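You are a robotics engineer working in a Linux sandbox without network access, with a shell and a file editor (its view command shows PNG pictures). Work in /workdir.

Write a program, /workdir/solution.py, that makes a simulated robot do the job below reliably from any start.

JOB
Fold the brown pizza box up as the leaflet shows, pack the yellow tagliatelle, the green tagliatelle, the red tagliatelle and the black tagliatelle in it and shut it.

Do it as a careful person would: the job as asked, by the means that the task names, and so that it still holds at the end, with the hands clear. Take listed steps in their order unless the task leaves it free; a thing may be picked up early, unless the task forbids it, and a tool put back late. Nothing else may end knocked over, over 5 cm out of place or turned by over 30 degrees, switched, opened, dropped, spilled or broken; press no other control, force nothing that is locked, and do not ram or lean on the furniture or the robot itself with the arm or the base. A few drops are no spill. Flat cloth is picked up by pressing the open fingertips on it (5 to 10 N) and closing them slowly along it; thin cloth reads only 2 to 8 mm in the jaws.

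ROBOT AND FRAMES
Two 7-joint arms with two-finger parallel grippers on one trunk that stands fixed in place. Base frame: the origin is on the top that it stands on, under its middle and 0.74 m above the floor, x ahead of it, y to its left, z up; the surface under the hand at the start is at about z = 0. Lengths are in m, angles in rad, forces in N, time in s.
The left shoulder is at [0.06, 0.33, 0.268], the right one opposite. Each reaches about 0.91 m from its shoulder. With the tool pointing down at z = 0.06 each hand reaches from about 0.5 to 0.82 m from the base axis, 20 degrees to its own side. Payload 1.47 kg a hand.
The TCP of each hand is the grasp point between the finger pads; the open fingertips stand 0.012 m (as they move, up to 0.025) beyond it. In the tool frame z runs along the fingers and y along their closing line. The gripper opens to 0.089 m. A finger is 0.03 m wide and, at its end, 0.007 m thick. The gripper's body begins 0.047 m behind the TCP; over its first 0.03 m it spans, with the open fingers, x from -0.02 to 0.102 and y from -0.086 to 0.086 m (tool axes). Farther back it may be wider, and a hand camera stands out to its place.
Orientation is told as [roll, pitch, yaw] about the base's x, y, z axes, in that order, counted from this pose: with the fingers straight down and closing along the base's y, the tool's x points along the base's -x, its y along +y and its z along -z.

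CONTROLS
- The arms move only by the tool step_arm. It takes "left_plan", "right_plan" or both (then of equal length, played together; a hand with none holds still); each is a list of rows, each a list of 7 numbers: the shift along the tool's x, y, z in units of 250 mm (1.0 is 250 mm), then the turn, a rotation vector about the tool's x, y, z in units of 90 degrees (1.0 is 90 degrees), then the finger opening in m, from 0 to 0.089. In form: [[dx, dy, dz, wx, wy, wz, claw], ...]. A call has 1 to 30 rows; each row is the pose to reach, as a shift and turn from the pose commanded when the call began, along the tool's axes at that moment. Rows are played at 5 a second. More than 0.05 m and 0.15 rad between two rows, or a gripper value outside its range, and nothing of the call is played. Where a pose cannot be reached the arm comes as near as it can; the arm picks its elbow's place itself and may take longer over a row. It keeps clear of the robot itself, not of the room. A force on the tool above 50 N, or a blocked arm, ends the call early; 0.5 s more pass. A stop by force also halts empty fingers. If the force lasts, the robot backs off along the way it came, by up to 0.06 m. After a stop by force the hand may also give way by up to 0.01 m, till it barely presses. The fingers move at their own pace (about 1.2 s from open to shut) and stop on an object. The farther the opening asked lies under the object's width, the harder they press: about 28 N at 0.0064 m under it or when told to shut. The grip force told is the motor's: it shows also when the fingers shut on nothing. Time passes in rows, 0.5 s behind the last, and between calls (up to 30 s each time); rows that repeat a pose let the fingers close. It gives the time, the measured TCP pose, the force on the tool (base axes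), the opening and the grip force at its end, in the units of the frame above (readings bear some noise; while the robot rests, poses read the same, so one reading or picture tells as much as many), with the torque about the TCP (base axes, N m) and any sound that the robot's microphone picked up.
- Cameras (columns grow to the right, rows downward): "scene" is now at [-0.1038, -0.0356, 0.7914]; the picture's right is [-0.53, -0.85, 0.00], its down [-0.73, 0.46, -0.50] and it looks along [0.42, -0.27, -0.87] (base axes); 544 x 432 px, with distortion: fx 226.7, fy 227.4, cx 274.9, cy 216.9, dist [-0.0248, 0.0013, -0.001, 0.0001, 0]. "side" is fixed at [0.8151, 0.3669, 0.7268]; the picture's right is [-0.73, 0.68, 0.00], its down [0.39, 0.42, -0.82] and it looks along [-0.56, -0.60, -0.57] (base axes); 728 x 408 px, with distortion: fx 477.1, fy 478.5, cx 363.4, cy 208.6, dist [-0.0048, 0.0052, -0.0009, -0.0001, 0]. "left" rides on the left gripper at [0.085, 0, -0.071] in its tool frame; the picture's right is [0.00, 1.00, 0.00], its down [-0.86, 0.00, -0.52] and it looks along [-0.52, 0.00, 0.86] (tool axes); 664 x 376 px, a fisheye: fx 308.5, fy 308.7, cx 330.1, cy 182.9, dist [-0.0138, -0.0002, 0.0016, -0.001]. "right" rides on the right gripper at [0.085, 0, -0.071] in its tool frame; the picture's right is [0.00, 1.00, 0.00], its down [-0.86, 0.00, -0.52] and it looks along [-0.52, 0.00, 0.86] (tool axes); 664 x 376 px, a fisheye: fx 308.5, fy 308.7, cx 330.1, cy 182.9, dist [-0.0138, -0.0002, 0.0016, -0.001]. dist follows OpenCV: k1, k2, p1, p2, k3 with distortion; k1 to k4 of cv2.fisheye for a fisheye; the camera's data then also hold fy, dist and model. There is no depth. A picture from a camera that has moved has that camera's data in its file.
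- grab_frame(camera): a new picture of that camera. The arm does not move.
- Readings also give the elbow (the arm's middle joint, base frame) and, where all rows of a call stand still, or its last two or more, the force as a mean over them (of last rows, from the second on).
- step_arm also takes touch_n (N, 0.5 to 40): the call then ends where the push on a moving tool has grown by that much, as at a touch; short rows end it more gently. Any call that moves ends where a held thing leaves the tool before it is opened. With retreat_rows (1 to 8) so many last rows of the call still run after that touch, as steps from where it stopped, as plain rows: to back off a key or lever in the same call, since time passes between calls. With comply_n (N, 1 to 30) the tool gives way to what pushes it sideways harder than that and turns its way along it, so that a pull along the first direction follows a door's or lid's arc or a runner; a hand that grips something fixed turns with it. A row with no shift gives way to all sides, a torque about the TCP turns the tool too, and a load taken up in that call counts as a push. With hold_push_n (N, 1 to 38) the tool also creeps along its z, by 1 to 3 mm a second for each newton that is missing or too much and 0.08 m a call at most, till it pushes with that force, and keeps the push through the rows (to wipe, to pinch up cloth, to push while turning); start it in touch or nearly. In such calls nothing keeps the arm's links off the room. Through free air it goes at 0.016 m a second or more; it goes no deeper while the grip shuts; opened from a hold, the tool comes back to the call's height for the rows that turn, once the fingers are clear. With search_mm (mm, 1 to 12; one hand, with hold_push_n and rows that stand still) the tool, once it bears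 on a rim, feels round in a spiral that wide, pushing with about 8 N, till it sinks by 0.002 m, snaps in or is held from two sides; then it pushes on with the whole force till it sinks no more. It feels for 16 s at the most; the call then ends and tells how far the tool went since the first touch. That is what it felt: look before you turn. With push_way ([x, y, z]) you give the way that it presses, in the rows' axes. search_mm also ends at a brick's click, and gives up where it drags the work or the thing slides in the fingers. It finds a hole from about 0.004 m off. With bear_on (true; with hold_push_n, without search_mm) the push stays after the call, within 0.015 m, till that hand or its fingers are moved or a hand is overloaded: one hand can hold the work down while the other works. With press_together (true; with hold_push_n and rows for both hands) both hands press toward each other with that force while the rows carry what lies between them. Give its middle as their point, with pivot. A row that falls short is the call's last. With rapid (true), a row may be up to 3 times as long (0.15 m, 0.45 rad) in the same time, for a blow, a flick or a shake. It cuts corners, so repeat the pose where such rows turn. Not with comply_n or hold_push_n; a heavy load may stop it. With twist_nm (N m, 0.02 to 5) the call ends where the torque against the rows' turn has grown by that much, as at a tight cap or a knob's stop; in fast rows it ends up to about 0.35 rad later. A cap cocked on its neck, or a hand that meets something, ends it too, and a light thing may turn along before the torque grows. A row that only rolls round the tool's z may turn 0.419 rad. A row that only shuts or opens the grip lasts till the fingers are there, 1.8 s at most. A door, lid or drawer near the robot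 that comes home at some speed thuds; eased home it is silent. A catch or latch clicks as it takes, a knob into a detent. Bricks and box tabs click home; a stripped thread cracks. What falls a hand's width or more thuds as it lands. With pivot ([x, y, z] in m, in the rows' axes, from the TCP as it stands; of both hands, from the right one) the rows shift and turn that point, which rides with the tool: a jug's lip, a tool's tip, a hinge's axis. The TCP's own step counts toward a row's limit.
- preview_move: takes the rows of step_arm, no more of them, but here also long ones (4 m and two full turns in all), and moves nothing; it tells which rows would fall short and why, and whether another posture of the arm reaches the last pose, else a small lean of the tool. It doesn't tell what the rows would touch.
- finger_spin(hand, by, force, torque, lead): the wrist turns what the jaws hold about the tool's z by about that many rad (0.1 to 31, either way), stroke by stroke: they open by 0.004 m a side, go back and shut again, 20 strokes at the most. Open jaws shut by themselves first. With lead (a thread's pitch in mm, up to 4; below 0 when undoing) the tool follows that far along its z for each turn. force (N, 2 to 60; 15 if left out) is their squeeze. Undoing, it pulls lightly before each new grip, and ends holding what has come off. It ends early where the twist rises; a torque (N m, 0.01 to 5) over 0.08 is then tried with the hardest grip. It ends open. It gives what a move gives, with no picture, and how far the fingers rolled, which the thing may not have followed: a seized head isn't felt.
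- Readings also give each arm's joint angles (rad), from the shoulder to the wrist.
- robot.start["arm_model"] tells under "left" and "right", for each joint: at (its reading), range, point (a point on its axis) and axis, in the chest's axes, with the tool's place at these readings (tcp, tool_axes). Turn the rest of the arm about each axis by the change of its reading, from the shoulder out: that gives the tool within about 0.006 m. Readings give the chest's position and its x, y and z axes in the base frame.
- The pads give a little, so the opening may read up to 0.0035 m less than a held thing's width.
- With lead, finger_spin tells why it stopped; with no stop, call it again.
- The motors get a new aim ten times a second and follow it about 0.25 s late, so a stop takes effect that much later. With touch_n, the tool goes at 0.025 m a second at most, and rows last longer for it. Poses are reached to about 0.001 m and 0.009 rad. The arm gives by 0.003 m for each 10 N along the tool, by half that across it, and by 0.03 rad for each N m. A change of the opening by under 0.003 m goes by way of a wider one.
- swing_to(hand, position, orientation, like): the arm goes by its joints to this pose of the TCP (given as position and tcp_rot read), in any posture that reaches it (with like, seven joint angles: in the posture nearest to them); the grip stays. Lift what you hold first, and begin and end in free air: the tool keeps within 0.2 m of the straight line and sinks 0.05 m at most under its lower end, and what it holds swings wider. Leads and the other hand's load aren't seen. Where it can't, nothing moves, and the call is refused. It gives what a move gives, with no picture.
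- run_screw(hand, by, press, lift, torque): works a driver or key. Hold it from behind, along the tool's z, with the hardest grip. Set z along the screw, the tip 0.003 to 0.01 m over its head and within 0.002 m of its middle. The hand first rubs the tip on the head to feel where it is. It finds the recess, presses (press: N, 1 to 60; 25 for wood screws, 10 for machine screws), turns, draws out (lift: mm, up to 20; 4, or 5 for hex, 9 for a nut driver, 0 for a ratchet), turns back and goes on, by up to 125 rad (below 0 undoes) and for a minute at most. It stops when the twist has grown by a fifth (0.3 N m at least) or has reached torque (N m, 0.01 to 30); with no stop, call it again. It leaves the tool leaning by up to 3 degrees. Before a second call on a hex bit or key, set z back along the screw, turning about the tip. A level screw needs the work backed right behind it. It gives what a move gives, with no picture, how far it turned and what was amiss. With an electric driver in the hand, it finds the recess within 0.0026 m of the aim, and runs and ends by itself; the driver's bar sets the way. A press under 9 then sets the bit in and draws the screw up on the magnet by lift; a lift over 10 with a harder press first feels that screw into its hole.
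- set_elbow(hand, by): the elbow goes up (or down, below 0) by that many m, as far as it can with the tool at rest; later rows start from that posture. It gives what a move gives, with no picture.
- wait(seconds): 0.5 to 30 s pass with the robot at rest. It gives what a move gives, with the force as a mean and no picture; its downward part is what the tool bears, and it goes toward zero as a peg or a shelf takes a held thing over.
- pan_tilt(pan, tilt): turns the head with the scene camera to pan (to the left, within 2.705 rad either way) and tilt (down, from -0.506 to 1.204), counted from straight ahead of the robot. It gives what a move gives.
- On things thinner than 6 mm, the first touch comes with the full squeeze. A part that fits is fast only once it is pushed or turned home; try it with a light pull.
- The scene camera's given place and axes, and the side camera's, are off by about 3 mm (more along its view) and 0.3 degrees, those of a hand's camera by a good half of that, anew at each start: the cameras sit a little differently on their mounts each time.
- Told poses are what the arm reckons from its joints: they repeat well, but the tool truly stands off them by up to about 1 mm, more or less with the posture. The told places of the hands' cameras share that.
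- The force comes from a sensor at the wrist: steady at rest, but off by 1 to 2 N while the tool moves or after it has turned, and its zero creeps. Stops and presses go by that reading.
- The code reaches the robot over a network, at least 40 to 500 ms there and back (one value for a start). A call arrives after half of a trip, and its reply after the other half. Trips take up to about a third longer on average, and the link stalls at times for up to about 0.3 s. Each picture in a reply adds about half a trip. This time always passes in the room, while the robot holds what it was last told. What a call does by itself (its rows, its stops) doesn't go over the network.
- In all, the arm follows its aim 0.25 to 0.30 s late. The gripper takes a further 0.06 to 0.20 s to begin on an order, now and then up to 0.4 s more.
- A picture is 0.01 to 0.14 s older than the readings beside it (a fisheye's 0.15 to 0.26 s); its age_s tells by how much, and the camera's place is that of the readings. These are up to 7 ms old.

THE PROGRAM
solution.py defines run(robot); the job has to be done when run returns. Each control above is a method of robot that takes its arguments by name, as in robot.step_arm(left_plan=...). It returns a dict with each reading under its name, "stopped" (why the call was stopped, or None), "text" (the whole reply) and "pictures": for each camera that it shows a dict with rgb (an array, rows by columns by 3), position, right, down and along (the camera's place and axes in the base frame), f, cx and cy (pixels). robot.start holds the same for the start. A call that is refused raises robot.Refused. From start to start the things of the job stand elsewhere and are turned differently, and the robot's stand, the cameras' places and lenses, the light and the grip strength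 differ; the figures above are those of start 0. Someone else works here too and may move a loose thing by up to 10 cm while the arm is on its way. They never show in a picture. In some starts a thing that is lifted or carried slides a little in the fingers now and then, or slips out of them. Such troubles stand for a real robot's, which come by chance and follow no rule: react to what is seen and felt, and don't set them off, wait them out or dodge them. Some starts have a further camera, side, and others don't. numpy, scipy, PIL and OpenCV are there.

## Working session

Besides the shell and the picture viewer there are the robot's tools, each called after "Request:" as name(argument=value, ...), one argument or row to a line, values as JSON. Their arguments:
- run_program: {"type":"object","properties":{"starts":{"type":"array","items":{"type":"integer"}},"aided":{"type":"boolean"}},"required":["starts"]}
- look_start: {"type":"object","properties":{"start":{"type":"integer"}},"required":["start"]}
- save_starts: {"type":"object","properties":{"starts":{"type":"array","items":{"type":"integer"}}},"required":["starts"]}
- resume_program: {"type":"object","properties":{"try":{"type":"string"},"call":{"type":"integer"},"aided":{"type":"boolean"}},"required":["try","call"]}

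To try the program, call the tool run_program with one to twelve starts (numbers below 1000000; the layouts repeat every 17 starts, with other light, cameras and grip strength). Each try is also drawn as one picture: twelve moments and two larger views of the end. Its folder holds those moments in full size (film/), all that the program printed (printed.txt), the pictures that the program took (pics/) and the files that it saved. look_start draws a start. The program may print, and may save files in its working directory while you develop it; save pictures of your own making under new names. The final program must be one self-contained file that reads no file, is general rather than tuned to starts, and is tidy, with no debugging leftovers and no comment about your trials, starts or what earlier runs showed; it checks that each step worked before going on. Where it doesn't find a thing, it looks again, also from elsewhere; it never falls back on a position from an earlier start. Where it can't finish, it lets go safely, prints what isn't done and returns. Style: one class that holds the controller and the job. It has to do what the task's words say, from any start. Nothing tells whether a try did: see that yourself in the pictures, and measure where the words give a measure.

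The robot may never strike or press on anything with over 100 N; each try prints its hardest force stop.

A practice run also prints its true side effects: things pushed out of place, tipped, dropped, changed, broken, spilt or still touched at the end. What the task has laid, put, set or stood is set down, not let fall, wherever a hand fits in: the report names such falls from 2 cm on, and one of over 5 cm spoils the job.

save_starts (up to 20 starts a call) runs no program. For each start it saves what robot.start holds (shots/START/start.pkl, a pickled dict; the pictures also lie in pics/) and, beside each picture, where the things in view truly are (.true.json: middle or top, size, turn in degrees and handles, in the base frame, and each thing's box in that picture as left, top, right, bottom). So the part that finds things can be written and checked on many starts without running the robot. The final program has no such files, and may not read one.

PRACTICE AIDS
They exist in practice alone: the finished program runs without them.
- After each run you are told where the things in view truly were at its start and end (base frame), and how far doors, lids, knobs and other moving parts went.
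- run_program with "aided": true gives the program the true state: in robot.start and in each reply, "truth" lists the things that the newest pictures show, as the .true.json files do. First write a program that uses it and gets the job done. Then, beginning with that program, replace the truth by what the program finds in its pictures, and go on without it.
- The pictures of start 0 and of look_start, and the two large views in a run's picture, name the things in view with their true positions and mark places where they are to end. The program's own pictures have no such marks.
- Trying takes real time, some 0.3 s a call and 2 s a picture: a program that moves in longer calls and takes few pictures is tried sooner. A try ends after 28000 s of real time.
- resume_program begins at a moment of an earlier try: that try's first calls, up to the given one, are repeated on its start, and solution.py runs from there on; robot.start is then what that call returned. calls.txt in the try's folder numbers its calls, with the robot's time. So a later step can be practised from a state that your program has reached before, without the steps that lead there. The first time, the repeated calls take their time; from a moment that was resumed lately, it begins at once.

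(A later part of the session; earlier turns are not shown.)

Request:
run_program(
  starts=[68,69,70,74,75,76,77,78,79,80],
  aided=true,
)

```text
start 68: the program ran to its end; ended at 1509 s after 963 calls; force stops 0; side effects: none; picture: runs/060_start68/film.png
truly, at the start (base frame, m): brown pizza box middle [0.136, -0.154, 0.002], turned -1.0 degrees; yellow tagliatelle middle [0.506, -0.5, 0.014], turned 104.0 degrees; brown pizza box inside top [0.136, -0.152, 0.003], turned -1.0 degrees; green tagliatelle middle [0.556, -0.629, 0.014], turned -16.0 degrees; red tagliatelle middle [0.14, -0.465, 0.026], turned -160.0 degrees; black tagliatelle middle [0.184, -0.542, 0.026], turned -120.0 degrees; leaflet middle [0.41, -0.126, 0.133], turned -91.0 degrees; brown pizza box right back ear middle [0.255, -0.033, 0.002], turned to 0.0 degrees (shut 90.0, open 0.0); brown pizza box right side middle [0.254, -0.155, 0.002], turned to 0.0 degrees (shut 90.0, open 0.0); brown pizza box right lid wing middle [0.247, 0.089, 0.002], turned to 0.0 degrees (shut 90.0, open 0.0); brown pizza box back wall middle [0.137, -0.031, 0.002], turned to -0.0 degrees (shut 90.0, open 0.0); brown pizza box right front ear middle [0.253, -0.278, 0.002], turned to -0.0 degrees (shut 90.0, open 0.0); pasta board middle [0.118, -0.528, 0.006], turned -60.0 degrees; brown pizza box lid middle [0.139, 0.087, 0.002], turned to 0.0 degrees (shut 90.0, open 0.0); brown pizza box front wall middle [0.135, -0.277, 0.002], turned to -0.0 degrees (shut 90.0, open 0.0)
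truly, at the end (base frame, m): brown pizza box middle [0.19, 0.117, 0.002], turned -43.0 degrees; yellow tagliatelle middle [0.251, 0.12, 0.017], turned -117.0 degrees; brown pizza box inside top [0.191, 0.119, 0.003], turned -43.0 degrees; green tagliatelle middle [0.191, 0.171, 0.017], turned 93.0 degrees; red tagliatelle middle [0.194, 0.059, 0.017], turned -22.0 degrees; black tagliatelle middle [0.135, 0.117, 0.017], turned -98.0 degrees; brown pizza box lid flap middle [0.326, 0.261, 0.215], turned to 80.3 degrees (shut 90.0, open 0.0); brown pizza box lid middle [0.311, 0.245, 0.12], turned to 21.5 degrees (shut 90.0, open 0.0); brown pizza box right lid wing middle [0.366, 0.17, 0.132], turned to 75.5 degrees (shut 90.0, open 0.0); brown pizza box left lid wing middle [0.236, 0.292, 0.132], turned to 91.6 degrees (shut 90.0, open 0.0); brown pizza box wall top middle [0.126, 0.049, 0.055], turned to 87.4 degrees (shut 90.0, open 0.0); brown pizza box front wall middle [0.124, 0.047, 0.028], turned to 89.5 degrees (shut 90.0, open 0.0); brown pizza box inner wall middle [0.129, 0.052, 0.029], turned to 91.8 degrees (shut 90.0, open 0.0); brown pizza box right front ear middle [0.172, 0.006, 0.029], turned to 89.6 degrees (shut 90.0, open 0.0); brown pizza box left front ear middle [0.081, 0.092, 0.028], turned to 89.6 degrees (shut 90.0, open 0.0); brown pizza box back wall middle [0.27, 0.202, 0.02], turned to 42.6 degrees (shut 90.0, open 0.0)
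truly, parts that move: brown pizza box right back ear turns from 90 (shut) to 0 (open) degrees: 0 at the start, -25.3 to 163 on the way, 87.3 at the end; brown pizza box right side turns from 90 (shut) to 0 (open) degrees: 0 at the start, 0 to 146.9 on the way, 89 at the end; brown pizza box right lid wing turns from 90 (shut) to 0 (open) degrees: 0 at the start, 0 to 153.4 on the way, 75.5 at the end; brown pizza box back wall turns from 90 (shut) to 0 (open) degrees: -0 at the start, -0.3 to 90.8 on the way, 42.6 at the end; brown pizza box right front ear turns from 90 (shut) to 0 (open) degrees: -0 at the start, -25 to 159.7 on the way, 89.6 at the end; brown pizza box lid turns from 90 (shut) to 0 (open) degrees: 0 at the start, -7.8 to 48.4 on the way, 21.5 at the end; brown pizza box front wall turns from 90 (shut) to 0 (open) degrees: -0 at the start, -0.2 to 90.6 on the way, 89.5 at the end; brown pizza box lid flap turns from 90 (shut) to 0 (open) degrees: 0 at the start, 0 to 139.5 on the way, 80.3 at the end
Not finished: could not fold the lid.
real 2874 sim 1508
rms [2.426 1.49  1.327]

start 69: the program ran to its end; ended at 1395 s after 838 calls; force stops 1, the hardest at 50 N; side effects: none; picture: runs/060_start69/film.png
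truly, at the start (base frame, m): brown pizza box middle [0.142, -0.149, 0.002], turned 6.0 degrees; yellow tagliatelle middle [0.469, -0.36, 0.014], turned 102.0 degrees; brown pizza box inside top [0.142, -0.147, 0.003], turned 6.0 degrees; green tagliatelle middle [0.559, -0.579, 0.014], turned 37.0 degrees; red tagliatelle middle [0.181, -0.47, 0.026], turned 176.0 degrees; black tagliatelle middle [0.19, -0.557, 0.026], turned -144.0 degrees; leaflet middle [0.447, -0.06, 0.133], turned -80.0 degrees; brown pizza box right back ear middle [0.247, -0.015, 0.002], turned to 0.0 degrees (shut 90.0, open 0.0); brown pizza box right side middle [0.26, -0.137, 0.002], turned to 0.0 degrees (shut 90.0, open 0.0); brown pizza box right lid wing middle [0.225, 0.105, 0.002], turned to 0.0 degrees (shut 90.0, open 0.0); pasta board middle [0.136, -0.519, 0.006], turned -84.0 degrees; brown pizza box right front ear middle [0.272, -0.259, 0.002], turned to -0.0 degrees (shut 90.0, open 0.0); brown pizza box back wall middle [0.13, -0.027, 0.002], turned to -0.0 degrees (shut 90.0, open 0.0); brown pizza box lid middle [0.118, 0.091, 0.002], turned to 0.0 degrees (shut 90.0, open 0.0)
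truly, at the end (base frame, m): brown pizza box middle [0.32, -0.399, 0.002], turned 23.0 degrees; yellow tagliatelle middle [0.346, -0.348, 0.017], turned -178.0 degrees; brown pizza box inside top [0.319, -0.397, 0.003], turned 23.0 degrees; green tagliatelle middle [0.267, -0.379, 0.017], turned 88.0 degrees; red tagliatelle middle [0.369, -0.415, 0.017], turned 170.0 degrees; black tagliatelle middle [0.296, -0.449, 0.017], turned -91.0 degrees; leaflet middle [0.455, -0.059, 0.133], turned -78.0 degrees; brown pizza box right lid wing middle [0.305, -0.139, 0.025], turned to 90.1 degrees (shut 90.0, open 0.0); brown pizza box right back ear middle [0.34, -0.286, 0.028], turned to 84.3 degrees (shut 90.0, open 0.0); brown pizza box lid middle [0.226, -0.177, 0.005], turned to -8.8 degrees (shut 90.0, open 0.0); brown pizza box back wall middle [0.272, -0.285, 0.005], turned to 6.9 degrees (shut 90.0, open 0.0); brown pizza box left back ear middle [0.225, -0.334, 0.028], turned to 83.5 degrees (shut 90.0, open 0.0); brown pizza box left lid wing middle [0.145, -0.207, 0.025], turned to 91.2 degrees (shut 90.0, open 0.0); brown pizza box lid flap middle [0.187, -0.084, 0.021], turned to 65.3 degrees (shut 90.0, open 0.0); brown pizza box right side middle [0.404, -0.363, 0.028], turned to 89.6 degrees (shut 90.0, open 0.0); brown pizza box left side middle [0.235, -0.435, 0.028], turned to 89.6 degrees (shut 90.0, open 0.0)
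truly, parts that move: brown pizza box right back ear turns from 90 (shut) to 0 (open) degrees: 0 at the start, -27.8 to 160.7 on the way, 84.3 at the end; brown pizza box right side turns from 90 (shut) to 0 (open) degrees: 0 at the start, 0 to 147.7 on the way, 89.6 at the end; brown pizza box right lid wing turns from 90 (shut) to 0 (open) degrees: 0 at the start, 0 to 152.3 on the way, 90.1 at the end; brown pizza box right front ear turns from 90 (shut) to 0 (open) degrees: -0 at the start, -27.4 to 157.1 on the way, 89.6 at the end; brown pizza box back wall turns from 90 (shut) to 0 (open) degrees: -0 at the start, -0.2 to 20.8 on the way, 6.9 at the end; brown pizza box lid turns from 90 (shut) to 0 (open) degrees: 0 at the start, -17.8 to 0.7 on the way, -8.8 at the end; brown pizza box inner wall turns from 90 (shut) to 0 (open) degrees: -0 at the start, -0 to 108.2 on the way, 86.3 at the end; brown pizza box wall top turns from 90 (shut) to 0 (open) degrees: -0 at the start, -0 to 96.7 on the way, 93 at the end
Not finished: could not fold the lid.
real 2352 sim 1393
rms [0.91  2.15  0.274]

start 70: the program ran to its end; ended at 780 s after 522 calls; force stops 0; side effects: none; picture: runs/060_start70/film.png
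truly, at the start (base frame, m): brown pizza box middle [0.11, -0.165, 0.002], turned 2.0 degrees; yellow tagliatelle middle [0.391, -0.491, 0.014], turned 91.0 degrees; brown pizza box inside top [0.11, -0.163, 0.003], turned 2.0 degrees; green tagliatelle middle [0.557, -0.528, 0.014], turned 1.0 degrees; red tagliatelle middle [0.14, -0.466, 0.026], turned 175.0 degrees; black tagliatelle middle [0.147, -0.554, 0.026], turned -145.0 degrees; leaflet middle [0.51, -0.165, 0.133], turned -94.0 degrees; brown pizza box right back ear middle [0.224, -0.038, 0.002], turned to 0.0 degrees (shut 90.0, open 0.0); brown pizza box right side middle [0.228, -0.161, 0.002], turned to 0.0 degrees (shut 90.0, open 0.0); pasta board middle [0.093, -0.514, 0.006], turned -85.0 degrees; brown pizza box right lid wing middle [0.21, 0.083, 0.002], turned to 0.0 degrees (shut 90.0, open 0.0); brown pizza box right front ear middle [0.232, -0.283, 0.002], turned to -0.0 degrees (shut 90.0, open 0.0); brown pizza box back wall middle [0.106, -0.041, 0.002], turned to -0.0 degrees (shut 90.0, open 0.0); brown pizza box lid middle [0.102, 0.077, 0.002], turned to 0.0 degrees (shut 90.0, open 0.0); crumb tray middle [0.37, -0.62, 0.01], turned -3.0 degrees
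truly, at the end (base frame, m): brown pizza box middle [0.29, 0.05, 0.002], turned -41.0 degrees; yellow tagliatelle middle [0.349, 0.054, 0.017], turned -150.0 degrees; green tagliatelle middle [0.285, 0.105, 0.017], turned 30.0 degrees; red tagliatelle middle [0.297, -0.005, 0.017], turned -65.0 degrees; black tagliatelle middle [0.238, 0.047, 0.017], turned -25.0 degrees; brown pizza box wall top middle [0.229, -0.021, 0.055], turned to 78.9 degrees (shut 90.0, open 0.0); brown pizza box inner wall middle [0.232, -0.018, 0.03], turned to 100.2 degrees (shut 90.0, open 0.0); brown pizza box front wall middle [0.227, -0.023, 0.028], turned to 89.6 degrees (shut 90.0, open 0.0); brown pizza box right front ear middle [0.277, -0.061, 0.028], turned to 89.6 degrees (shut 90.0, open 0.0); brown pizza box lid flap middle [0.235, -0.015, 0.028], turned to 86.3 degrees (shut 90.0, open 0.0); brown pizza box back wall middle [0.354, 0.124, 0.028], turned to 87.7 degrees (shut 90.0, open 0.0); brown pizza box left front ear middle [0.182, 0.02, 0.028], turned to 89.6 degrees (shut 90.0, open 0.0); brown pizza box lid middle [0.295, 0.055, 0.052], turned to 93.6 degrees (shut 90.0, open 0.0); brown pizza box right lid wing middle [0.359, -0.003, 0.031], turned to 90.6 degrees (shut 90.0, open 0.0); brown pizza box right side middle [0.36, -0.01, 0.028], turned to 89.5 degrees (shut 90.0, open 0.0); brown pizza box left lid wing middle [0.227, 0.11, 0.031], turned to 91.1 degrees (shut 90.0, open 0.0)
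truly, parts that move: brown pizza box right back ear turns from 90 (shut) to 0 (open) degrees: 0 at the start, -26.7 to 158.4 on the way, 89.8 at the end; brown pizza box right side turns from 90 (shut) to 0 (open) degrees: 0 at the start, 0 to 147.4 on the way, 89.5 at the end; brown pizza box right lid wing turns from 90 (shut) to 0 (open) degrees: 0 at the start, 0 to 153.8 on the way, 90.6 at the end; brown pizza box right front ear turns from 90 (shut) to 0 (open) degrees: -0 at the start, -26.4 to 161 on the way, 89.6 at the end; brown pizza box back wall turns from 90 (shut) to 0 (open) degrees: -0 at the start, -0.1 to 90.5 on the way, 87.7 at the end; brown pizza box lid turns from 90 (shut) to 0 (open) degrees: 0 at the start, -18.6 to 93.6 on the way, 93.6 at the end; brown pizza box front wall turns from 90 (shut) to 0 (open) degrees: -0 at the start, -0.2 to 90.5 on the way, 89.6 at the end; brown pizza box wall top turns from 90 (shut) to 0 (open) degrees: -0 at the start, -0.6 to 80.7 on the way, 78.9 at the end
The box is folded, packed and shut.
real 1492 sim 779
rms [1.115 2.204 0.174]

start 74: the program ran to its end; ended at 246 s after 186 calls; force stops 0; side effects: none; picture: runs/060_start74/film.png
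truly, at the start (base frame, m): brown pizza box middle [0.188, 0.134, 0.002], turned 9.0 degrees; yellow tagliatelle middle [0.432, -0.129, 0.014], turned 86.0 degrees; brown pizza box inside top [0.188, 0.135, 0.003], turned 9.0 degrees; green tagliatelle middle [0.567, -0.309, 0.014], turned 40.0 degrees; red tagliatelle middle [0.222, -0.136, 0.026], turned 169.0 degrees; black tagliatelle middle [0.221, -0.224, 0.026], turned -151.0 degrees; crumb tray middle [0.37, -0.32, 0.01], turned -3.0 degrees; leaflet middle [0.489, 0.166, 0.133], turned -82.0 degrees; brown pizza box right front ear middle [0.324, 0.032, 0.002], turned to -0.0 degrees (shut 90.0, open 0.0); brown pizza box right side middle [0.304, 0.153, 0.002], turned to 0.0 degrees (shut 90.0, open 0.0); brown pizza box front wall middle [0.208, 0.012, 0.002], turned to -0.0 degrees (shut 90.0, open 0.0); brown pizza box wall top middle [0.213, -0.018, 0.002], turned to -0.0 degrees (shut 90.0, open 0.0); brown pizza box inner wall middle [0.218, -0.047, 0.002], turned to -0.0 degrees (shut 90.0, open 0.0); pasta board middle [0.171, -0.179, 0.006], turned -91.0 degrees; brown pizza box right back ear middle [0.284, 0.274, 0.002], turned to 0.0 degrees (shut 90.0, open 0.0); brown pizza box back wall middle [0.168, 0.255, 0.002], turned to -0.0 degrees (shut 90.0, open 0.0)
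truly, at the end (base frame, m): brown pizza box middle [0.23, 0.116, 0.002], turned -1.0 degrees; yellow tagliatelle middle [0.432, -0.129, 0.014], turned 86.0 degrees; brown pizza box inside top [0.23, 0.118, 0.003], turned -1.0 degrees; green tagliatelle middle [0.567, -0.309, 0.014], turned 40.0 degrees; red tagliatelle middle [0.222, -0.136, 0.026], turned 169.0 degrees; black tagliatelle middle [0.221, -0.224, 0.026], turned -151.0 degrees; brown pizza box left front ear middle [0.128, -0.004, 0.028], turned to -16.3 degrees (shut 90.0, open 0.0); brown pizza box right back ear middle [0.295, 0.213, 0.029], turned to 80.7 degrees (shut 90.0, open 0.0); brown pizza box right front ear middle [0.293, 0.019, 0.029], turned to 83.8 degrees (shut 90.0, open 0.0); brown pizza box wall top middle [0.229, -0.037, 0.002], turned to -0.0 degrees (shut 90.0, open 0.0); brown pizza box inner wall middle [0.228, -0.066, 0.002], turned to -0.0 degrees (shut 90.0, open 0.0); brown pizza box front wall middle [0.229, -0.007, 0.002], turned to 0.0 degrees (shut 90.0, open 0.0); brown pizza box lid middle [0.233, 0.357, 0.002], turned to -0.0 degrees (shut 90.0, open 0.0); brown pizza box right lid wing middle [0.341, 0.36, 0.002], turned to 0.0 degrees (shut 90.0, open 0.0); brown pizza box back wall middle [0.231, 0.239, 0.002], turned to 0.0 degrees (shut 90.0, open 0.0); brown pizza box left back ear middle [0.131, 0.238, 0.028], turned to -16.2 degrees (shut 90.0, open 0.0)
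truly, parts that move: brown pizza box right front ear turns from 90 (shut) to 0 (open) degrees: -0 at the start, -27.8 to 161.2 on the way, 83.8 at the end; brown pizza box right side turns from 90 (shut) to 0 (open) degrees: 0 at the start, 0 to 148.1 on the way, 87.5 at the end; brown pizza box front wall turns from 90 (shut) to 0 (open) degrees: -0 at the start, -0 to 0.6 on the way, 0 at the end; brown pizza box wall top turns from 90 (shut) to 0 (open) degrees: -0 at the start, -0 to -0 on the way, -0 at the end; brown pizza box inner wall turns from 90 (shut) to 0 (open) degrees: -0 at the start, -0 to -0 on the way, -0 at the end; brown pizza box right back ear turns from 90 (shut) to 0 (open) degrees: 0 at the start, -27.8 to 154.3 on the way, 80.7 at the end; brown pizza box back wall turns from 90 (shut) to 0 (open) degrees: -0 at the start, -0 to 0.3 on the way, 0 at the end; brown pizza box right lid wing turns from 90 (shut) to 0 (open) degrees: 0 at the start, 0 to 0 on the way, 0 at the end
Not finished: could not fold the left back ear and the left front ear.
real 564 sim 245
rms [0.798 2.202 0.103]

start 75: the program ran to its end; ended at 819 s after 575 calls; force stops 0; side effects: none; picture: runs/060_start75/film.png
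truly, at the start (base frame, m): brown pizza box middle [0.123, -0.159, 0.002], turned 5.0 degrees; yellow tagliatelle middle [0.473, -0.533, 0.014], turned 110.0 degrees; brown pizza box inside top [0.123, -0.157, 0.003], turned 5.0 degrees; green tagliatelle middle [0.576, -0.662, 0.014], turned -10.0 degrees; red tagliatelle middle [0.178, -0.489, 0.026], turned 158.0 degrees; black tagliatelle middle [0.16, -0.575, 0.026], turned -162.0 degrees; leaflet middle [0.476, -0.168, 0.133], turned -81.0 degrees; brown pizza box right back ear middle [0.229, -0.026, 0.002], turned to 0.0 degrees (shut 90.0, open 0.0); brown pizza box right side middle [0.241, -0.148, 0.002], turned to 0.0 degrees (shut 90.0, open 0.0); brown pizza box right lid wing middle [0.208, 0.095, 0.002], turned to 0.0 degrees (shut 90.0, open 0.0); pasta board middle [0.12, -0.521, 0.006], turned -102.0 degrees; brown pizza box right front ear middle [0.252, -0.27, 0.002], turned to -0.0 degrees (shut 90.0, open 0.0); brown pizza box back wall middle [0.112, -0.036, 0.002], turned to -0.0 degrees (shut 90.0, open 0.0)
truly, at the end (base frame, m): brown pizza box middle [0.253, 0.136, 0.002], turned -51.0 degrees; yellow tagliatelle middle [0.305, 0.127, 0.017], turned -92.0 degrees; brown pizza box inside top [0.254, 0.137, 0.003], turned -51.0 degrees; green tagliatelle middle [0.257, 0.188, 0.017], turned 91.0 degrees; red tagliatelle middle [0.248, 0.078, 0.017], turned -72.0 degrees; black tagliatelle middle [0.196, 0.141, 0.017], turned -63.0 degrees; brown pizza box wall top middle [0.18, 0.077, 0.055], turned to 78.2 degrees (shut 90.0, open 0.0); brown pizza box inner wall middle [0.183, 0.079, 0.03], turned to 100.9 degrees (shut 90.0, open 0.0); brown pizza box front wall middle [0.178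, 0.075, 0.028], turned to 89.6 degrees (shut 90.0, open 0.0); brown pizza box right front ear middle [0.22, 0.028, 0.028], turned to 89.6 degrees (shut 90.0, open 0.0); brown pizza box lid flap middle [0.187, 0.082, 0.028], turned to 86.3 degrees (shut 90.0, open 0.0); brown pizza box back wall middle [0.328, 0.197, 0.028], turned to 87.9 degrees (shut 90.0, open 0.0); brown pizza box left back ear middle [0.286, 0.243, 0.028], turned to 90.0 degrees (shut 90.0, open 0.0); brown pizza box left front ear middle [0.141, 0.125, 0.028], turned to 89.6 degrees (shut 90.0, open 0.0); brown pizza box right back ear middle [0.365, 0.146, 0.028], turned to 89.7 degrees (shut 90.0, open 0.0); brown pizza box lid middle [0.258, 0.14, 0.052], turned to 93.6 degrees (shut 90.0, open 0.0)
truly, parts that move: brown pizza box right back ear turns from 90 (shut) to 0 (open) degrees: 0 at the start, -25.4 to 159.4 on the way, 89.7 at the end; brown pizza box right side turns from 90 (shut) to 0 (open) degrees: 0 at the start, 0 to 146.9 on the way, 89.5 at the end; brown pizza box right lid wing turns from 90 (shut) to 0 (open) degrees: 0 at the start, 0 to 153.1 on the way, 90.3 at the end; brown pizza box right front ear turns from 90 (shut) to 0 (open) degrees: -0 at the start, -25 to 160.8 on the way, 89.6 at the end; brown pizza box back wall turns from 90 (shut) to 0 (open) degrees: -0 at the start, -0.3 to 90.5 on the way, 87.9 at the end; brown pizza box inner wall turns from 90 (shut) to 0 (open) degrees: -0 at the start, -0 to 123 on the way, 100.9 at the end; brown pizza box front wall turns from 90 (shut) to 0 (open) degrees: -0 at the start, -0.1 to 90.6 on the way, 89.6 at the end; brown pizza box wall top turns from 90 (shut) to 0 (open) degrees: -0 at the start, -0.5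 to 80.6 on the way, 78.2 at the end
The box is folded, packed and shut.
real 1564 sim 818
rms [0.977 1.388 0.233]

start 76: the program ran to its end; ended at 489 s after 247 calls; force stops 3, the hardest at 51 N; side effects: none; picture: runs/060_start76/film.png
truly, at the start (base frame, m): brown pizza box middle [0.137, -0.142, 0.002], turned -2.0 degrees; yellow tagliatelle middle [0.383, -0.482, 0.014], turned 65.0 degrees; brown pizza box inside top [0.137, -0.14, 0.003], turned -2.0 degrees; green tagliatelle middle [0.509, -0.612, 0.014], turned 36.0 degrees; red tagliatelle middle [0.211, -0.48, 0.026], turned 164.0 degrees; black tagliatelle middle [0.202, -0.567, 0.026], turned -156.0 degrees; leaflet middle [0.41, -0.141, 0.133], turned -83.0 degrees; brown pizza box right back ear middle [0.26, -0.024, 0.002], turned to 0.0 degrees (shut 90.0, open 0.0); brown pizza box right side middle [0.255, -0.147, 0.002], turned to 0.0 degrees (shut 90.0, open 0.0); pasta board middle [0.157, -0.518, 0.006], turned -96.0 degrees; brown pizza box right lid wing middle [0.255, 0.098, 0.002], turned to 0.0 degrees (shut 90.0, open 0.0); brown pizza box right front ear middle [0.25, -0.269, 0.002], turned to -0.0 degrees (shut 90.0, open 0.0); brown pizza box back wall middle [0.142, -0.019, 0.002], turned to -0.0 degrees (shut 90.0, open 0.0); crumb tray middle [0.37, -0.62, 0.01], turned -3.0 degrees
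truly, at the end (base frame, m): brown pizza box middle [0.163, 0.04, 0.003], turned -2.0 degrees; yellow tagliatelle middle [0.383, -0.482, 0.014], turned 65.0 degrees; brown pizza box inside top [0.163, 0.042, 0.004], turned -2.0 degrees; green tagliatelle middle [0.509, -0.612, 0.014], turned 36.0 degrees; red tagliatelle middle [0.211, -0.48, 0.026], turned 164.0 degrees; black tagliatelle middle [0.202, -0.567, 0.026], turned -156.0 degrees; brown pizza box wall top middle [0.156, -0.113, 0.003], turned to -0.4 degrees (shut 90.0, open 0.0); brown pizza box inner wall middle [0.155, -0.142, 0.003], turned to 0.4 degrees (shut 90.0, open 0.0); brown pizza box front wall middle [0.157, -0.083, 0.003], turned to 0.1 degrees (shut 90.0, open 0.0); brown pizza box lid middle [0.173, 0.281, 0.003], turned to 0.0 degrees (shut 90.0, open 0.0); brown pizza box right back ear middle [0.279, 0.158, 0.019], turned to 0.0 degrees (shut 90.0, open 0.0); brown pizza box right lid wing middle [0.281, 0.28, 0.002], turned to 0.6 degrees (shut 90.0, open 0.0); brown pizza box back wall middle [0.168, 0.163, 0.003], turned to -0.0 degrees (shut 90.0, open 0.0); brown pizza box left front ear middle [0.039, -0.077, 0.003], turned to 0.4 degrees (shut 90.0, open 0.0); brown pizza box right front ear middle [0.27, -0.087, 0.018], turned to -3.5 degrees (shut 90.0, open 0.0); brown pizza box left lid wing middle [0.065, 0.289, 0.004], turned to 0.1 degrees (shut 90.0, open 0.0)
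truly, parts that move: brown pizza box right back ear turns from 90 (shut) to 0 (open) degrees: 0 at the start, 0 to 0.1 on the way, 0 at the end; brown pizza box right side turns from 90 (shut) to 0 (open) degrees: 0 at the start, 0 to 97.2 on the way, 42.3 at the end; brown pizza box right lid wing turns from 90 (shut) to 0 (open) degrees: 0 at the start, 0 to 0.6 on the way, 0.6 at the end; brown pizza box right front ear turns from 90 (shut) to 0 (open) degrees: -0 at the start, -28 to 0.1 on the way, -3.5 at the end; brown pizza box back wall turns from 90 (shut) to 0 (open) degrees: -0 at the start, -2.1 to 1.5 on the way, -0 at the end; brown pizza box lid flap turns from 90 (shut) to 0 (open) degrees: 0 at the start, 0 to 0 on the way, 0 at the end; brown pizza box lid turns from 90 (shut) to 0 (open) degrees: 0 at the start, -0.1 to 0.1 on the way, 0 at the end; brown pizza box front wall turns from 90 (shut) to 0 (open) degrees: -0 at the start, -1.2 to 0.2 on the way, 0.1 at the end
Not finished: could not fold the left side.
real 917 sim 486
rms [1.606 1.947 0.212]

start 77: the program ran to its end; ended at 837 s after 489 calls; force stops 0; side effects: none; picture: runs/060_start77/film.png
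truly, at the start (base frame, m): brown pizza box middle [0.108, -0.161, 0.002], turned -1.0 degrees; yellow tagliatelle middle [0.388, -0.501, 0.014], turned 117.0 degrees; brown pizza box inside top [0.108, -0.159, 0.003], turned -1.0 degrees; green tagliatelle middle [0.57, -0.628, 0.014], turned -20.0 degrees; red tagliatelle middle [0.163, -0.49, 0.026], turned 156.0 degrees; black tagliatelle middle [0.141, -0.576, 0.026], turned -164.0 degrees; leaflet middle [0.468, -0.191, 0.133], turned -84.0 degrees; brown pizza box right back ear middle [0.229, -0.041, 0.002], turned to 0.0 degrees (shut 90.0, open 0.0); brown pizza box right side middle [0.227, -0.164, 0.002], turned to 0.0 degrees (shut 90.0, open 0.0); pasta board middle [0.104, -0.52, 0.006], turned -104.0 degrees; brown pizza box right lid wing middle [0.221, 0.081, 0.002], turned to 0.0 degrees (shut 90.0, open 0.0); brown pizza box right front ear middle [0.224, -0.286, 0.002], turned to -0.0 degrees (shut 90.0, open 0.0); brown pizza box back wall middle [0.111, -0.038, 0.002], turned to -0.0 degrees (shut 90.0, open 0.0)
truly, at the end (base frame, m): brown pizza box middle [0.26, -0.346, 0.002], turned 2.0 degrees; yellow tagliatelle middle [0.298, -0.309, 0.017], turned -178.0 degrees; brown pizza box inside top [0.26, -0.344, 0.003], turned 2.0 degrees; green tagliatelle middle [0.218, -0.309, 0.017], turned 166.0 degrees; red tagliatelle middle [0.295, -0.381, 0.017], turned -19.0 degrees; black tagliatelle middle [0.219, -0.388, 0.017], turned -9.0 degrees; brown pizza box wall top middle [0.263, -0.44, 0.055], turned to 79.4 degrees (shut 90.0, open 0.0); brown pizza box right front ear middle [0.326, -0.437, 0.028], turned to 89.6 degrees (shut 90.0, open 0.0); brown pizza box front wall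 middle [0.263, -0.443, 0.028], turned to 89.6 degrees (shut 90.0, open 0.0); brown pizza box inner wall middle [0.263, -0.436, 0.03], turned to 99.7 degrees (shut 90.0, open 0.0); brown pizza box lid flap middle [0.263, -0.431, 0.028], turned to 86.1 degrees (shut 90.0, open 0.0); leaflet middle [0.468, -0.191, 0.133], turned -84.0 degrees; brown pizza box back wall middle [0.257, -0.249, 0.028], turned to 87.7 degrees (shut 90.0, open 0.0); brown pizza box right back ear middle [0.319, -0.251, 0.028], turned to 89.8 degrees (shut 90.0, open 0.0); brown pizza box left front ear middle [0.201, -0.442, 0.028], turned to 89.6 degrees (shut 90.0, open 0.0); brown pizza box lid middle [0.26, -0.339, 0.052], turned to 93.7 degrees (shut 90.0, open 0.0)
truly, parts that move: brown pizza box right back ear turns from 90 (shut) to 0 (open) degrees: 0 at the start, -24.1 to 158.4 on the way, 89.8 at the end; brown pizza box right side turns from 90 (shut) to 0 (open) degrees: 0 at the start, 0 to 146.5 on the way, 89.5 at the end; brown pizza box right lid wing turns from 90 (shut) to 0 (open) degrees: 0 at the start, 0 to 155.2 on the way, 91.2 at the end; brown pizza box right front ear turns from 90 (shut) to 0 (open) degrees: -0 at the start, -23.8 to 161.1 on the way, 89.6 at the end; brown pizza box back wall turns from 90 (shut) to 0 (open) degrees: -0 at the start, -0.3 to 90.7 on the way, 87.7 at the end; brown pizza box front wall turns from 90 (shut) to 0 (open) degrees: -0 at the start, -0.2 to 90.6 on the way, 89.6 at the end; brown pizza box wall top turns from 90 (shut) to 0 (open) degrees: -0 at the start, -0.8 to 80.9 on the way, 79.4 at the end; brown pizza box inner wall turns from 90 (shut) to 0 (open) degrees: -0 at the start, -0 to 124.1 on the way, 99.7 at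 the end
The box is folded, packed and shut.
real 1553 sim 834
rms [1.259 1.079 0.134]

start 78: the program ran to its end; ended at 774 s after 563 calls; force stops 0; side effects: none; picture: runs/060_start78/film.png
truly, at the start (base frame, m): brown pizza box middle [0.079, -0.16, 0.002], turned 2.0 degrees; yellow tagliatelle middle [0.482, -0.532, 0.014], turned 88.0 degrees; brown pizza box inside top [0.079, -0.158, 0.003], turned 2.0 degrees; green tagliatelle middle [0.559, -0.646, 0.014], turned 33.0 degrees; red tagliatelle middle [0.177, -0.478, 0.026], turned 171.0 degrees; black tagliatelle middle [0.179, -0.566, 0.026], turned -149.0 degrees; leaflet middle [0.457, -0.112, 0.133], turned -94.0 degrees; brown pizza box right back ear middle [0.193, -0.033, 0.002], turned to 0.0 degrees (shut 90.0, open 0.0); brown pizza box right side middle [0.197, -0.156, 0.002], turned to 0.0 degrees (shut 90.0, open 0.0); pasta board middle [0.128, -0.524, 0.006], turned -89.0 degrees; brown pizza box right lid wing middle [0.178, 0.089, 0.002], turned to 0.0 degrees (shut 90.0, open 0.0); brown pizza box right front ear middle [0.201, -0.278, 0.002], turned to -0.0 degrees (shut 90.0, open 0.0)
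truly, at the end (base frame, m): brown pizza box middle [0.242, -0.131, 0.002], turned -6.0 degrees; yellow tagliatelle middle [0.285, -0.099, 0.017], turned 178.0 degrees; brown pizza box inside top [0.242, -0.129, 0.003], turned -6.0 degrees; green tagliatelle middle [0.209, -0.09, 0.017], turned 93.0 degrees; red tagliatelle middle [0.277, -0.169, 0.017], turned -9.0 degrees; black tagliatelle middle [0.203, -0.164, 0.017], turned -58.0 degrees; brown pizza box wall top middle [0.232, -0.224, 0.055], turned to 78.0 degrees (shut 90.0, open 0.0); brown pizza box right front ear middle [0.294, -0.23, 0.028], turned to 89.6 degrees (shut 90.0, open 0.0); brown pizza box front wall middle [0.232, -0.227, 0.028], turned to 89.6 degrees (shut 90.0, open 0.0); brown pizza box inner wall middle [0.232, -0.22, 0.03], turned to 101.1 degrees (shut 90.0, open 0.0); brown pizza box lid flap middle [0.233, -0.216, 0.028], turned to 86.1 degrees (shut 90.0, open 0.0); brown pizza box back wall middle [0.252, -0.034, 0.028], turned to 87.7 degrees (shut 90.0, open 0.0); brown pizza box left back ear middle [0.189, -0.032, 0.028], turned to 89.6 degrees (shut 90.0, open 0.0); brown pizza box left front ear middle [0.17, -0.217, 0.028], turned to 89.6 degrees (shut 90.0, open 0.0); brown pizza box lid middle [0.242, -0.124, 0.052], turned to 93.7 degrees (shut 90.0, open 0.0); brown pizza box right lid wing middle [0.329, -0.136, 0.031], turned to 89.8 degrees (shut 90.0, open 0.0)
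truly, parts that move: brown pizza box right back ear turns from 90 (shut) to 0 (open) degrees: 0 at the start, -27.8 to 160.5 on the way, 89.6 at the end; brown pizza box right side turns from 90 (shut) to 0 (open) degrees: 0 at the start, 0 to 148.1 on the way, 89.5 at the end; brown pizza box right lid wing turns from 90 (shut) to 0 (open) degrees: 0 at the start, 0 to 153.6 on the way, 89.8 at the end; brown pizza box right front ear turns from 90 (shut) to 0 (open) degrees: -0 at the start, -27.8 to 157.7 on the way, 89.6 at the end; brown pizza box back wall turns from 90 (shut) to 0 (open) degrees: -0 at the start, -0.3 to 90.5 on the way, 87.7 at the end; brown pizza box lid flap turns from 90 (shut) to 0 (open) degrees: 0 at the start, 0 to 112.5 on the way, 86.1 at the end; brown pizza box left side turns from 90 (shut) to 0 (open) degrees: 0 at the start, -0.1 to 150.2 on the way, 89.5 at the end; brown pizza box left back ear turns from 90 (shut) to 0 (open) degrees: 0 at the start, -41.8 to 156 on the way, 89.6 at the end
The box is folded, packed and shut.
real 1551 sim 774
rms [1.356 0.977 0.2  ]

start 79: the program ran to its end; ended at 736 s after 504 calls; force stops 0; side effects: none; picture: runs/060_start79/film.png
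truly, at the start (base frame, m): brown pizza box middle [0.186, -0.144, 0.002], turned -5.0 degrees; yellow tagliatelle middle [0.438, -0.37, 0.014], turned 73.0 degrees; brown pizza box inside top [0.187, -0.142, 0.003], turned -5.0 degrees; green tagliatelle middle [0.507, -0.524, 0.014], turned 41.0 degrees; red tagliatelle middle [0.183, -0.459, 0.026], turned -167.0 degrees; black tagliatelle middle [0.217, -0.54, 0.026], turned -127.0 degrees; leaflet middle [0.467, -0.085, 0.133], turned -88.0 degrees; brown pizza box right back ear middle [0.315, -0.032, 0.002], turned to 0.0 degrees (shut 90.0, open 0.0); brown pizza box right side middle [0.304, -0.154, 0.002], turned to 0.0 degrees (shut 90.0, open 0.0); brown pizza box right lid wing middle [0.316, 0.09, 0.002], turned to 0.0 degrees (shut 90.0, open 0.0); brown pizza box back wall middle [0.198, -0.021, 0.002], turned to -0.0 degrees (shut 90.0, open 0.0); brown pizza box right front ear middle [0.293, -0.276, 0.002], turned to -0.0 degrees (shut 90.0, open 0.0); brown pizza box lid middle [0.209, 0.097, 0.002], turned to 0.0 degrees (shut 90.0, open 0.0); pasta board middle [0.154, -0.519, 0.006], turned -67.0 degrees; brown pizza box front wall middle [0.175, -0.266, 0.002], turned to -0.0 degrees (shut 90.0, open 0.0); brown pizza box lid flap middle [0.219, 0.21, 0.002], turned to 0.0 degrees (shut 90.0, open 0.0)
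truly, at the end (base frame, m): brown pizza box middle [0.259, -0.305, 0.002], turned -1.0 degrees; yellow tagliatelle middle [0.3, -0.269, 0.017], turned 160.0 degrees; brown pizza box inside top [0.259, -0.303, 0.003], turned -1.0 degrees; green tagliatelle middle [0.22, -0.266, 0.017], turned 132.0 degrees; red tagliatelle middle [0.295, -0.341, 0.017], turned -17.0 degrees; brown pizza box back wall middle [0.261, -0.207, 0.028], turned to 87.7 degrees (shut 90.0, open 0.0); brown pizza box left back ear middle [0.198, -0.21, 0.028], turned to 89.5 degrees (shut 90.0, open 0.0); brown pizza box right back ear middle [0.323, -0.213, 0.028], turned to 89.5 degrees (shut 90.0, open 0.0); brown pizza box lid middle [0.259, -0.298, 0.052], turned to 93.7 degrees (shut 90.0, open 0.0); leaflet middle [0.472, -0.085, 0.133], turned -89.0 degrees; brown pizza box left lid wing middle [0.172, -0.299, 0.031], turned to 90.9 degrees (shut 90.0, open 0.0); brown pizza box left side middle [0.167, -0.303, 0.028], turned to 89.5 degrees (shut 90.0, open 0.0); brown pizza box wall top middle [0.256, -0.399, 0.054], turned to 92.0 degrees (shut 90.0, open 0.0); brown pizza box right lid wing middle [0.346, -0.303, 0.031], turned to 89.7 degrees (shut 90.0, open 0.0); brown pizza box right front ear middle [0.319, -0.4, 0.028], turned to 89.6 degrees (shut 90.0, open 0.0); brown pizza box right side middle [0.35, -0.307, 0.028], turned to 89.5 degrees (shut 90.0, open 0.0)
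truly, parts that move: brown pizza box right back ear turns from 90 (shut) to 0 (open) degrees: 0 at the start, -23.9 to 157.3 on the way, 89.5 at the end; brown pizza box right side turns from 90 (shut) to 0 (open) degrees: 0 at the start, 0 to 146.5 on the way, 89.5 at the end; brown pizza box right lid wing turns from 90 (shut) to 0 (open) degrees: 0 at the start, 0 to 152.2 on the way, 89.7 at the end; brown pizza box back wall turns from 90 (shut) to 0 (open) degrees: -0 at the start, -0.2 to 90.5 on the way, 87.7 at the end; brown pizza box right front ear turns from 90 (shut) to 0 (open) degrees: -0 at the start, -23.6 to 164.5 on the way, 89.6 at the end; brown pizza box lid turns from 90 (shut) to 0 (open) degrees: 0 at the start, -11.6 to 93.7 on the way, 93.7 at the end; brown pizza box front wall turns from 90 (shut) to 0 (open) degrees: -0 at the start, -0.1 to 90.5 on the way, 89.5 at the end; brown pizza box lid flap turns from 90 (shut) to 0 (open) degrees: 0 at the start, 0 to 112.6 on the way, 86.1 at the end
The box is folded, packed and shut.
real 1463 sim 736
rms [1.166 1.317 0.264]

start 80: the program ran to its end; ended at 889 s after 618 calls; force stops 0; side effects: none; picture: runs/060_start80/film.png
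truly, at the start (base frame, m): brown pizza box middle [0.185, -0.145, 0.002], turned 9.0 degrees; yellow tagliatelle middle [0.46, -0.458, 0.014], turned 86.0 degrees; brown pizza box inside top [0.185, -0.143, 0.003], turned 9.0 degrees; green tagliatelle middle [0.501, -0.556, 0.014], turned -6.0 degrees; red tagliatelle middle [0.191, -0.439, 0.026], turned 177.0 degrees; black tagliatelle middle [0.202, -0.526, 0.026], turned -143.0 degrees; leaflet middle [0.452, -0.123, 0.133], turned -82.0 degrees; pasta board middle [0.147, -0.489, 0.006], turned -83.0 degrees; brown pizza box right back ear middle [0.283, -0.005, 0.002], turned to 0.0 degrees (shut 90.0, open 0.0); brown pizza box right side middle [0.302, -0.126, 0.002], turned to 0.0 degrees (shut 90.0, open 0.0); crumb tray middle [0.37, -0.62, 0.01], turned -3.0 degrees; brown pizza box right lid wing middle [0.253, 0.114, 0.002], turned to 0.0 degrees (shut 90.0, open 0.0); brown pizza box right front ear middle [0.321, -0.247, 0.002], turned to -0.0 degrees (shut 90.0, open 0.0); brown pizza box back wall middle [0.166, -0.023, 0.002], turned to -0.0 degrees (shut 90.0, open 0.0)
truly, at the end (base frame, m): brown pizza box middle [0.261, -0.297, 0.002], turned 5.0 degrees; yellow tagliatelle middle [0.295, -0.257, 0.017], turned 175.0 degrees; brown pizza box inside top [0.261, -0.295, 0.003], turned 5.0 degrees; green tagliatelle middle [0.216, -0.262, 0.017], turned 117.0 degrees; red tagliatelle middle [0.3, -0.33, 0.017], turned -35.0 degrees; brown pizza box back wall middle [0.253, -0.2, 0.028], turned to 88.6 degrees (shut 90.0, open 0.0); brown pizza box right back ear middle [0.315, -0.199, 0.028], turned to 89.5 degrees (shut 90.0, open 0.0); brown pizza box lid middle [0.26, -0.291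, 0.052], turned to 92.9 degrees (shut 90.0, open 0.0); leaflet middle [0.453, -0.126, 0.133], turned -82.0 degrees; brown pizza box left lid wing middle [0.173, -0.301, 0.031], turned to 88.0 degrees (shut 90.0, open 0.0); brown pizza box left side middle [0.169, -0.305, 0.028], turned to 89.5 degrees (shut 90.0, open 0.0); brown pizza box wall top middle [0.268, -0.39, 0.055], turned to 82.4 degrees (shut 90.0, open 0.0); brown pizza box right lid wing middle [0.347, -0.287, 0.031], turned to 90.1 degrees (shut 90.0, open 0.0); crumb tray middle [0.37, -0.62, 0.01], turned -3.0 degrees; brown pizza box right front ear middle [0.33, -0.385, 0.028], turned to 89.6 degrees (shut 90.0, open 0.0); brown pizza box right side middle [0.352, -0.29, 0.028], turned to 89.6 degrees (shut 90.0, open 0.0)
truly, parts that move: brown pizza box right back ear turns from 90 (shut) to 0 (open) degrees: 0 at the start, -25 to 159.4 on the way, 89.5 at the end; brown pizza box right side turns from 90 (shut) to 0 (open) degrees: 0 at the start, 0 to 146.8 on the way, 89.6 at the end; brown pizza box right lid wing turns from 90 (shut) to 0 (open) degrees: 0 at the start, 0 to 152.7 on the way, 90.1 at the end; brown pizza box right front ear turns from 90 (shut) to 0 (open) degrees: -0 at the start, -24.6 to 151.9 on the way, 89.6 at the end; brown pizza box back wall turns from 90 (shut) to 0 (open) degrees: -0 at the start, -0.5 to 90.5 on the way, 88.6 at the end; brown pizza box inner wall turns from 90 (shut) to 0 (open) degrees: -0 at the start, -0 to 122.4 on the way, 96.8 at the end; brown pizza box wall top turns from 90 (shut) to 0 (open) degrees: -0 at the start, -3.4 to 82.4 on the way, 82.4 at the end; brown pizza box front wall turns from 90 (shut) to 0 (open) degrees: -0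 at the start, -0.2 to 90.5 on the way, 89.5 at the end
The box is folded, packed and shut.
real 1694 sim 888
rms [1.423 1.184 0.243]
```

```bash
cd /workdir; cat /tmp/dry_all.txt 2>/dev/null | tail -40; wc -l src/*.py; ps aux | grep python | head
```

```text
11: drags 0 slides 5 noroute 0 hitch 0 | 2.91 2.15 0.79 1.99 1.33 1.54 3.37 1.76 1.52 3.41 1.46 2.3 | OK real 83 sim 439 
12: drags 0 slides 6 noroute 0 hitch 0 | 3.92 2.17 0.53 0.67 1.56 2.59 2.11 0.54 2.72 1.92 1.55 3.14 | OK real 54 sim 500 
13: drags 1 slides 0 noroute 60 hitch 10 | 2.75 6.28 | Not finished: could not fold the right front ear and the right back ear and the left back ear and the left front ear. real 1217 sim 63 
14: drags 0 slides 5 noroute 0 hitch 0 | 1.23 2.58 1.63 2.21 2.68 5.0 2.8 1.38 2.47 3.12 1.26 1.84 | OK real 141 sim 465 
15: drags 0 slides 5 noroute 0 hitch 0 | 1.95 2.03 0.62 1.39 2.18 0.64 1.45 0.77 1.24 0.85 1.09 1.55 | OK real 89 sim 420 
16: drags 1 slides 7 noroute 7 hitch 0 | 4.04 4.07 2.47 2.19 1.49 2.12 4.27 1.93 2.06 3.27 1.65 3.55 | OK real 347 sim 487 
5: drags 1 slides 9 noroute 1 hitch 0 | 4.88 5.31 2.05 2.41 1.05 2.8 4.43 0.66 3.69 1.88 0.92 3.88 | OK real 287 sim 544 
3: drags 2 slides 0 noroute 15 hitch 8 | | Not finished: could not fold the right side and the left side. real 326 sim 23 
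4: drags 1 slides 0 noroute 32 hitch 8 | | Not finished: could not fold the right side and the left side. real 269 sim 47 
   310 src/a_head.py
    80 src/b_kin.py
   198 src/b_see.py
   390 src/c_core.py
   223 src/d_place.py
   513 src/e_act.py
   221 src/f_see.py
    63 src/g_run.py
  1998 total
agent    12779  0.0  0.0   4320  2640 ?        S    19:12   0:00 grep python
```

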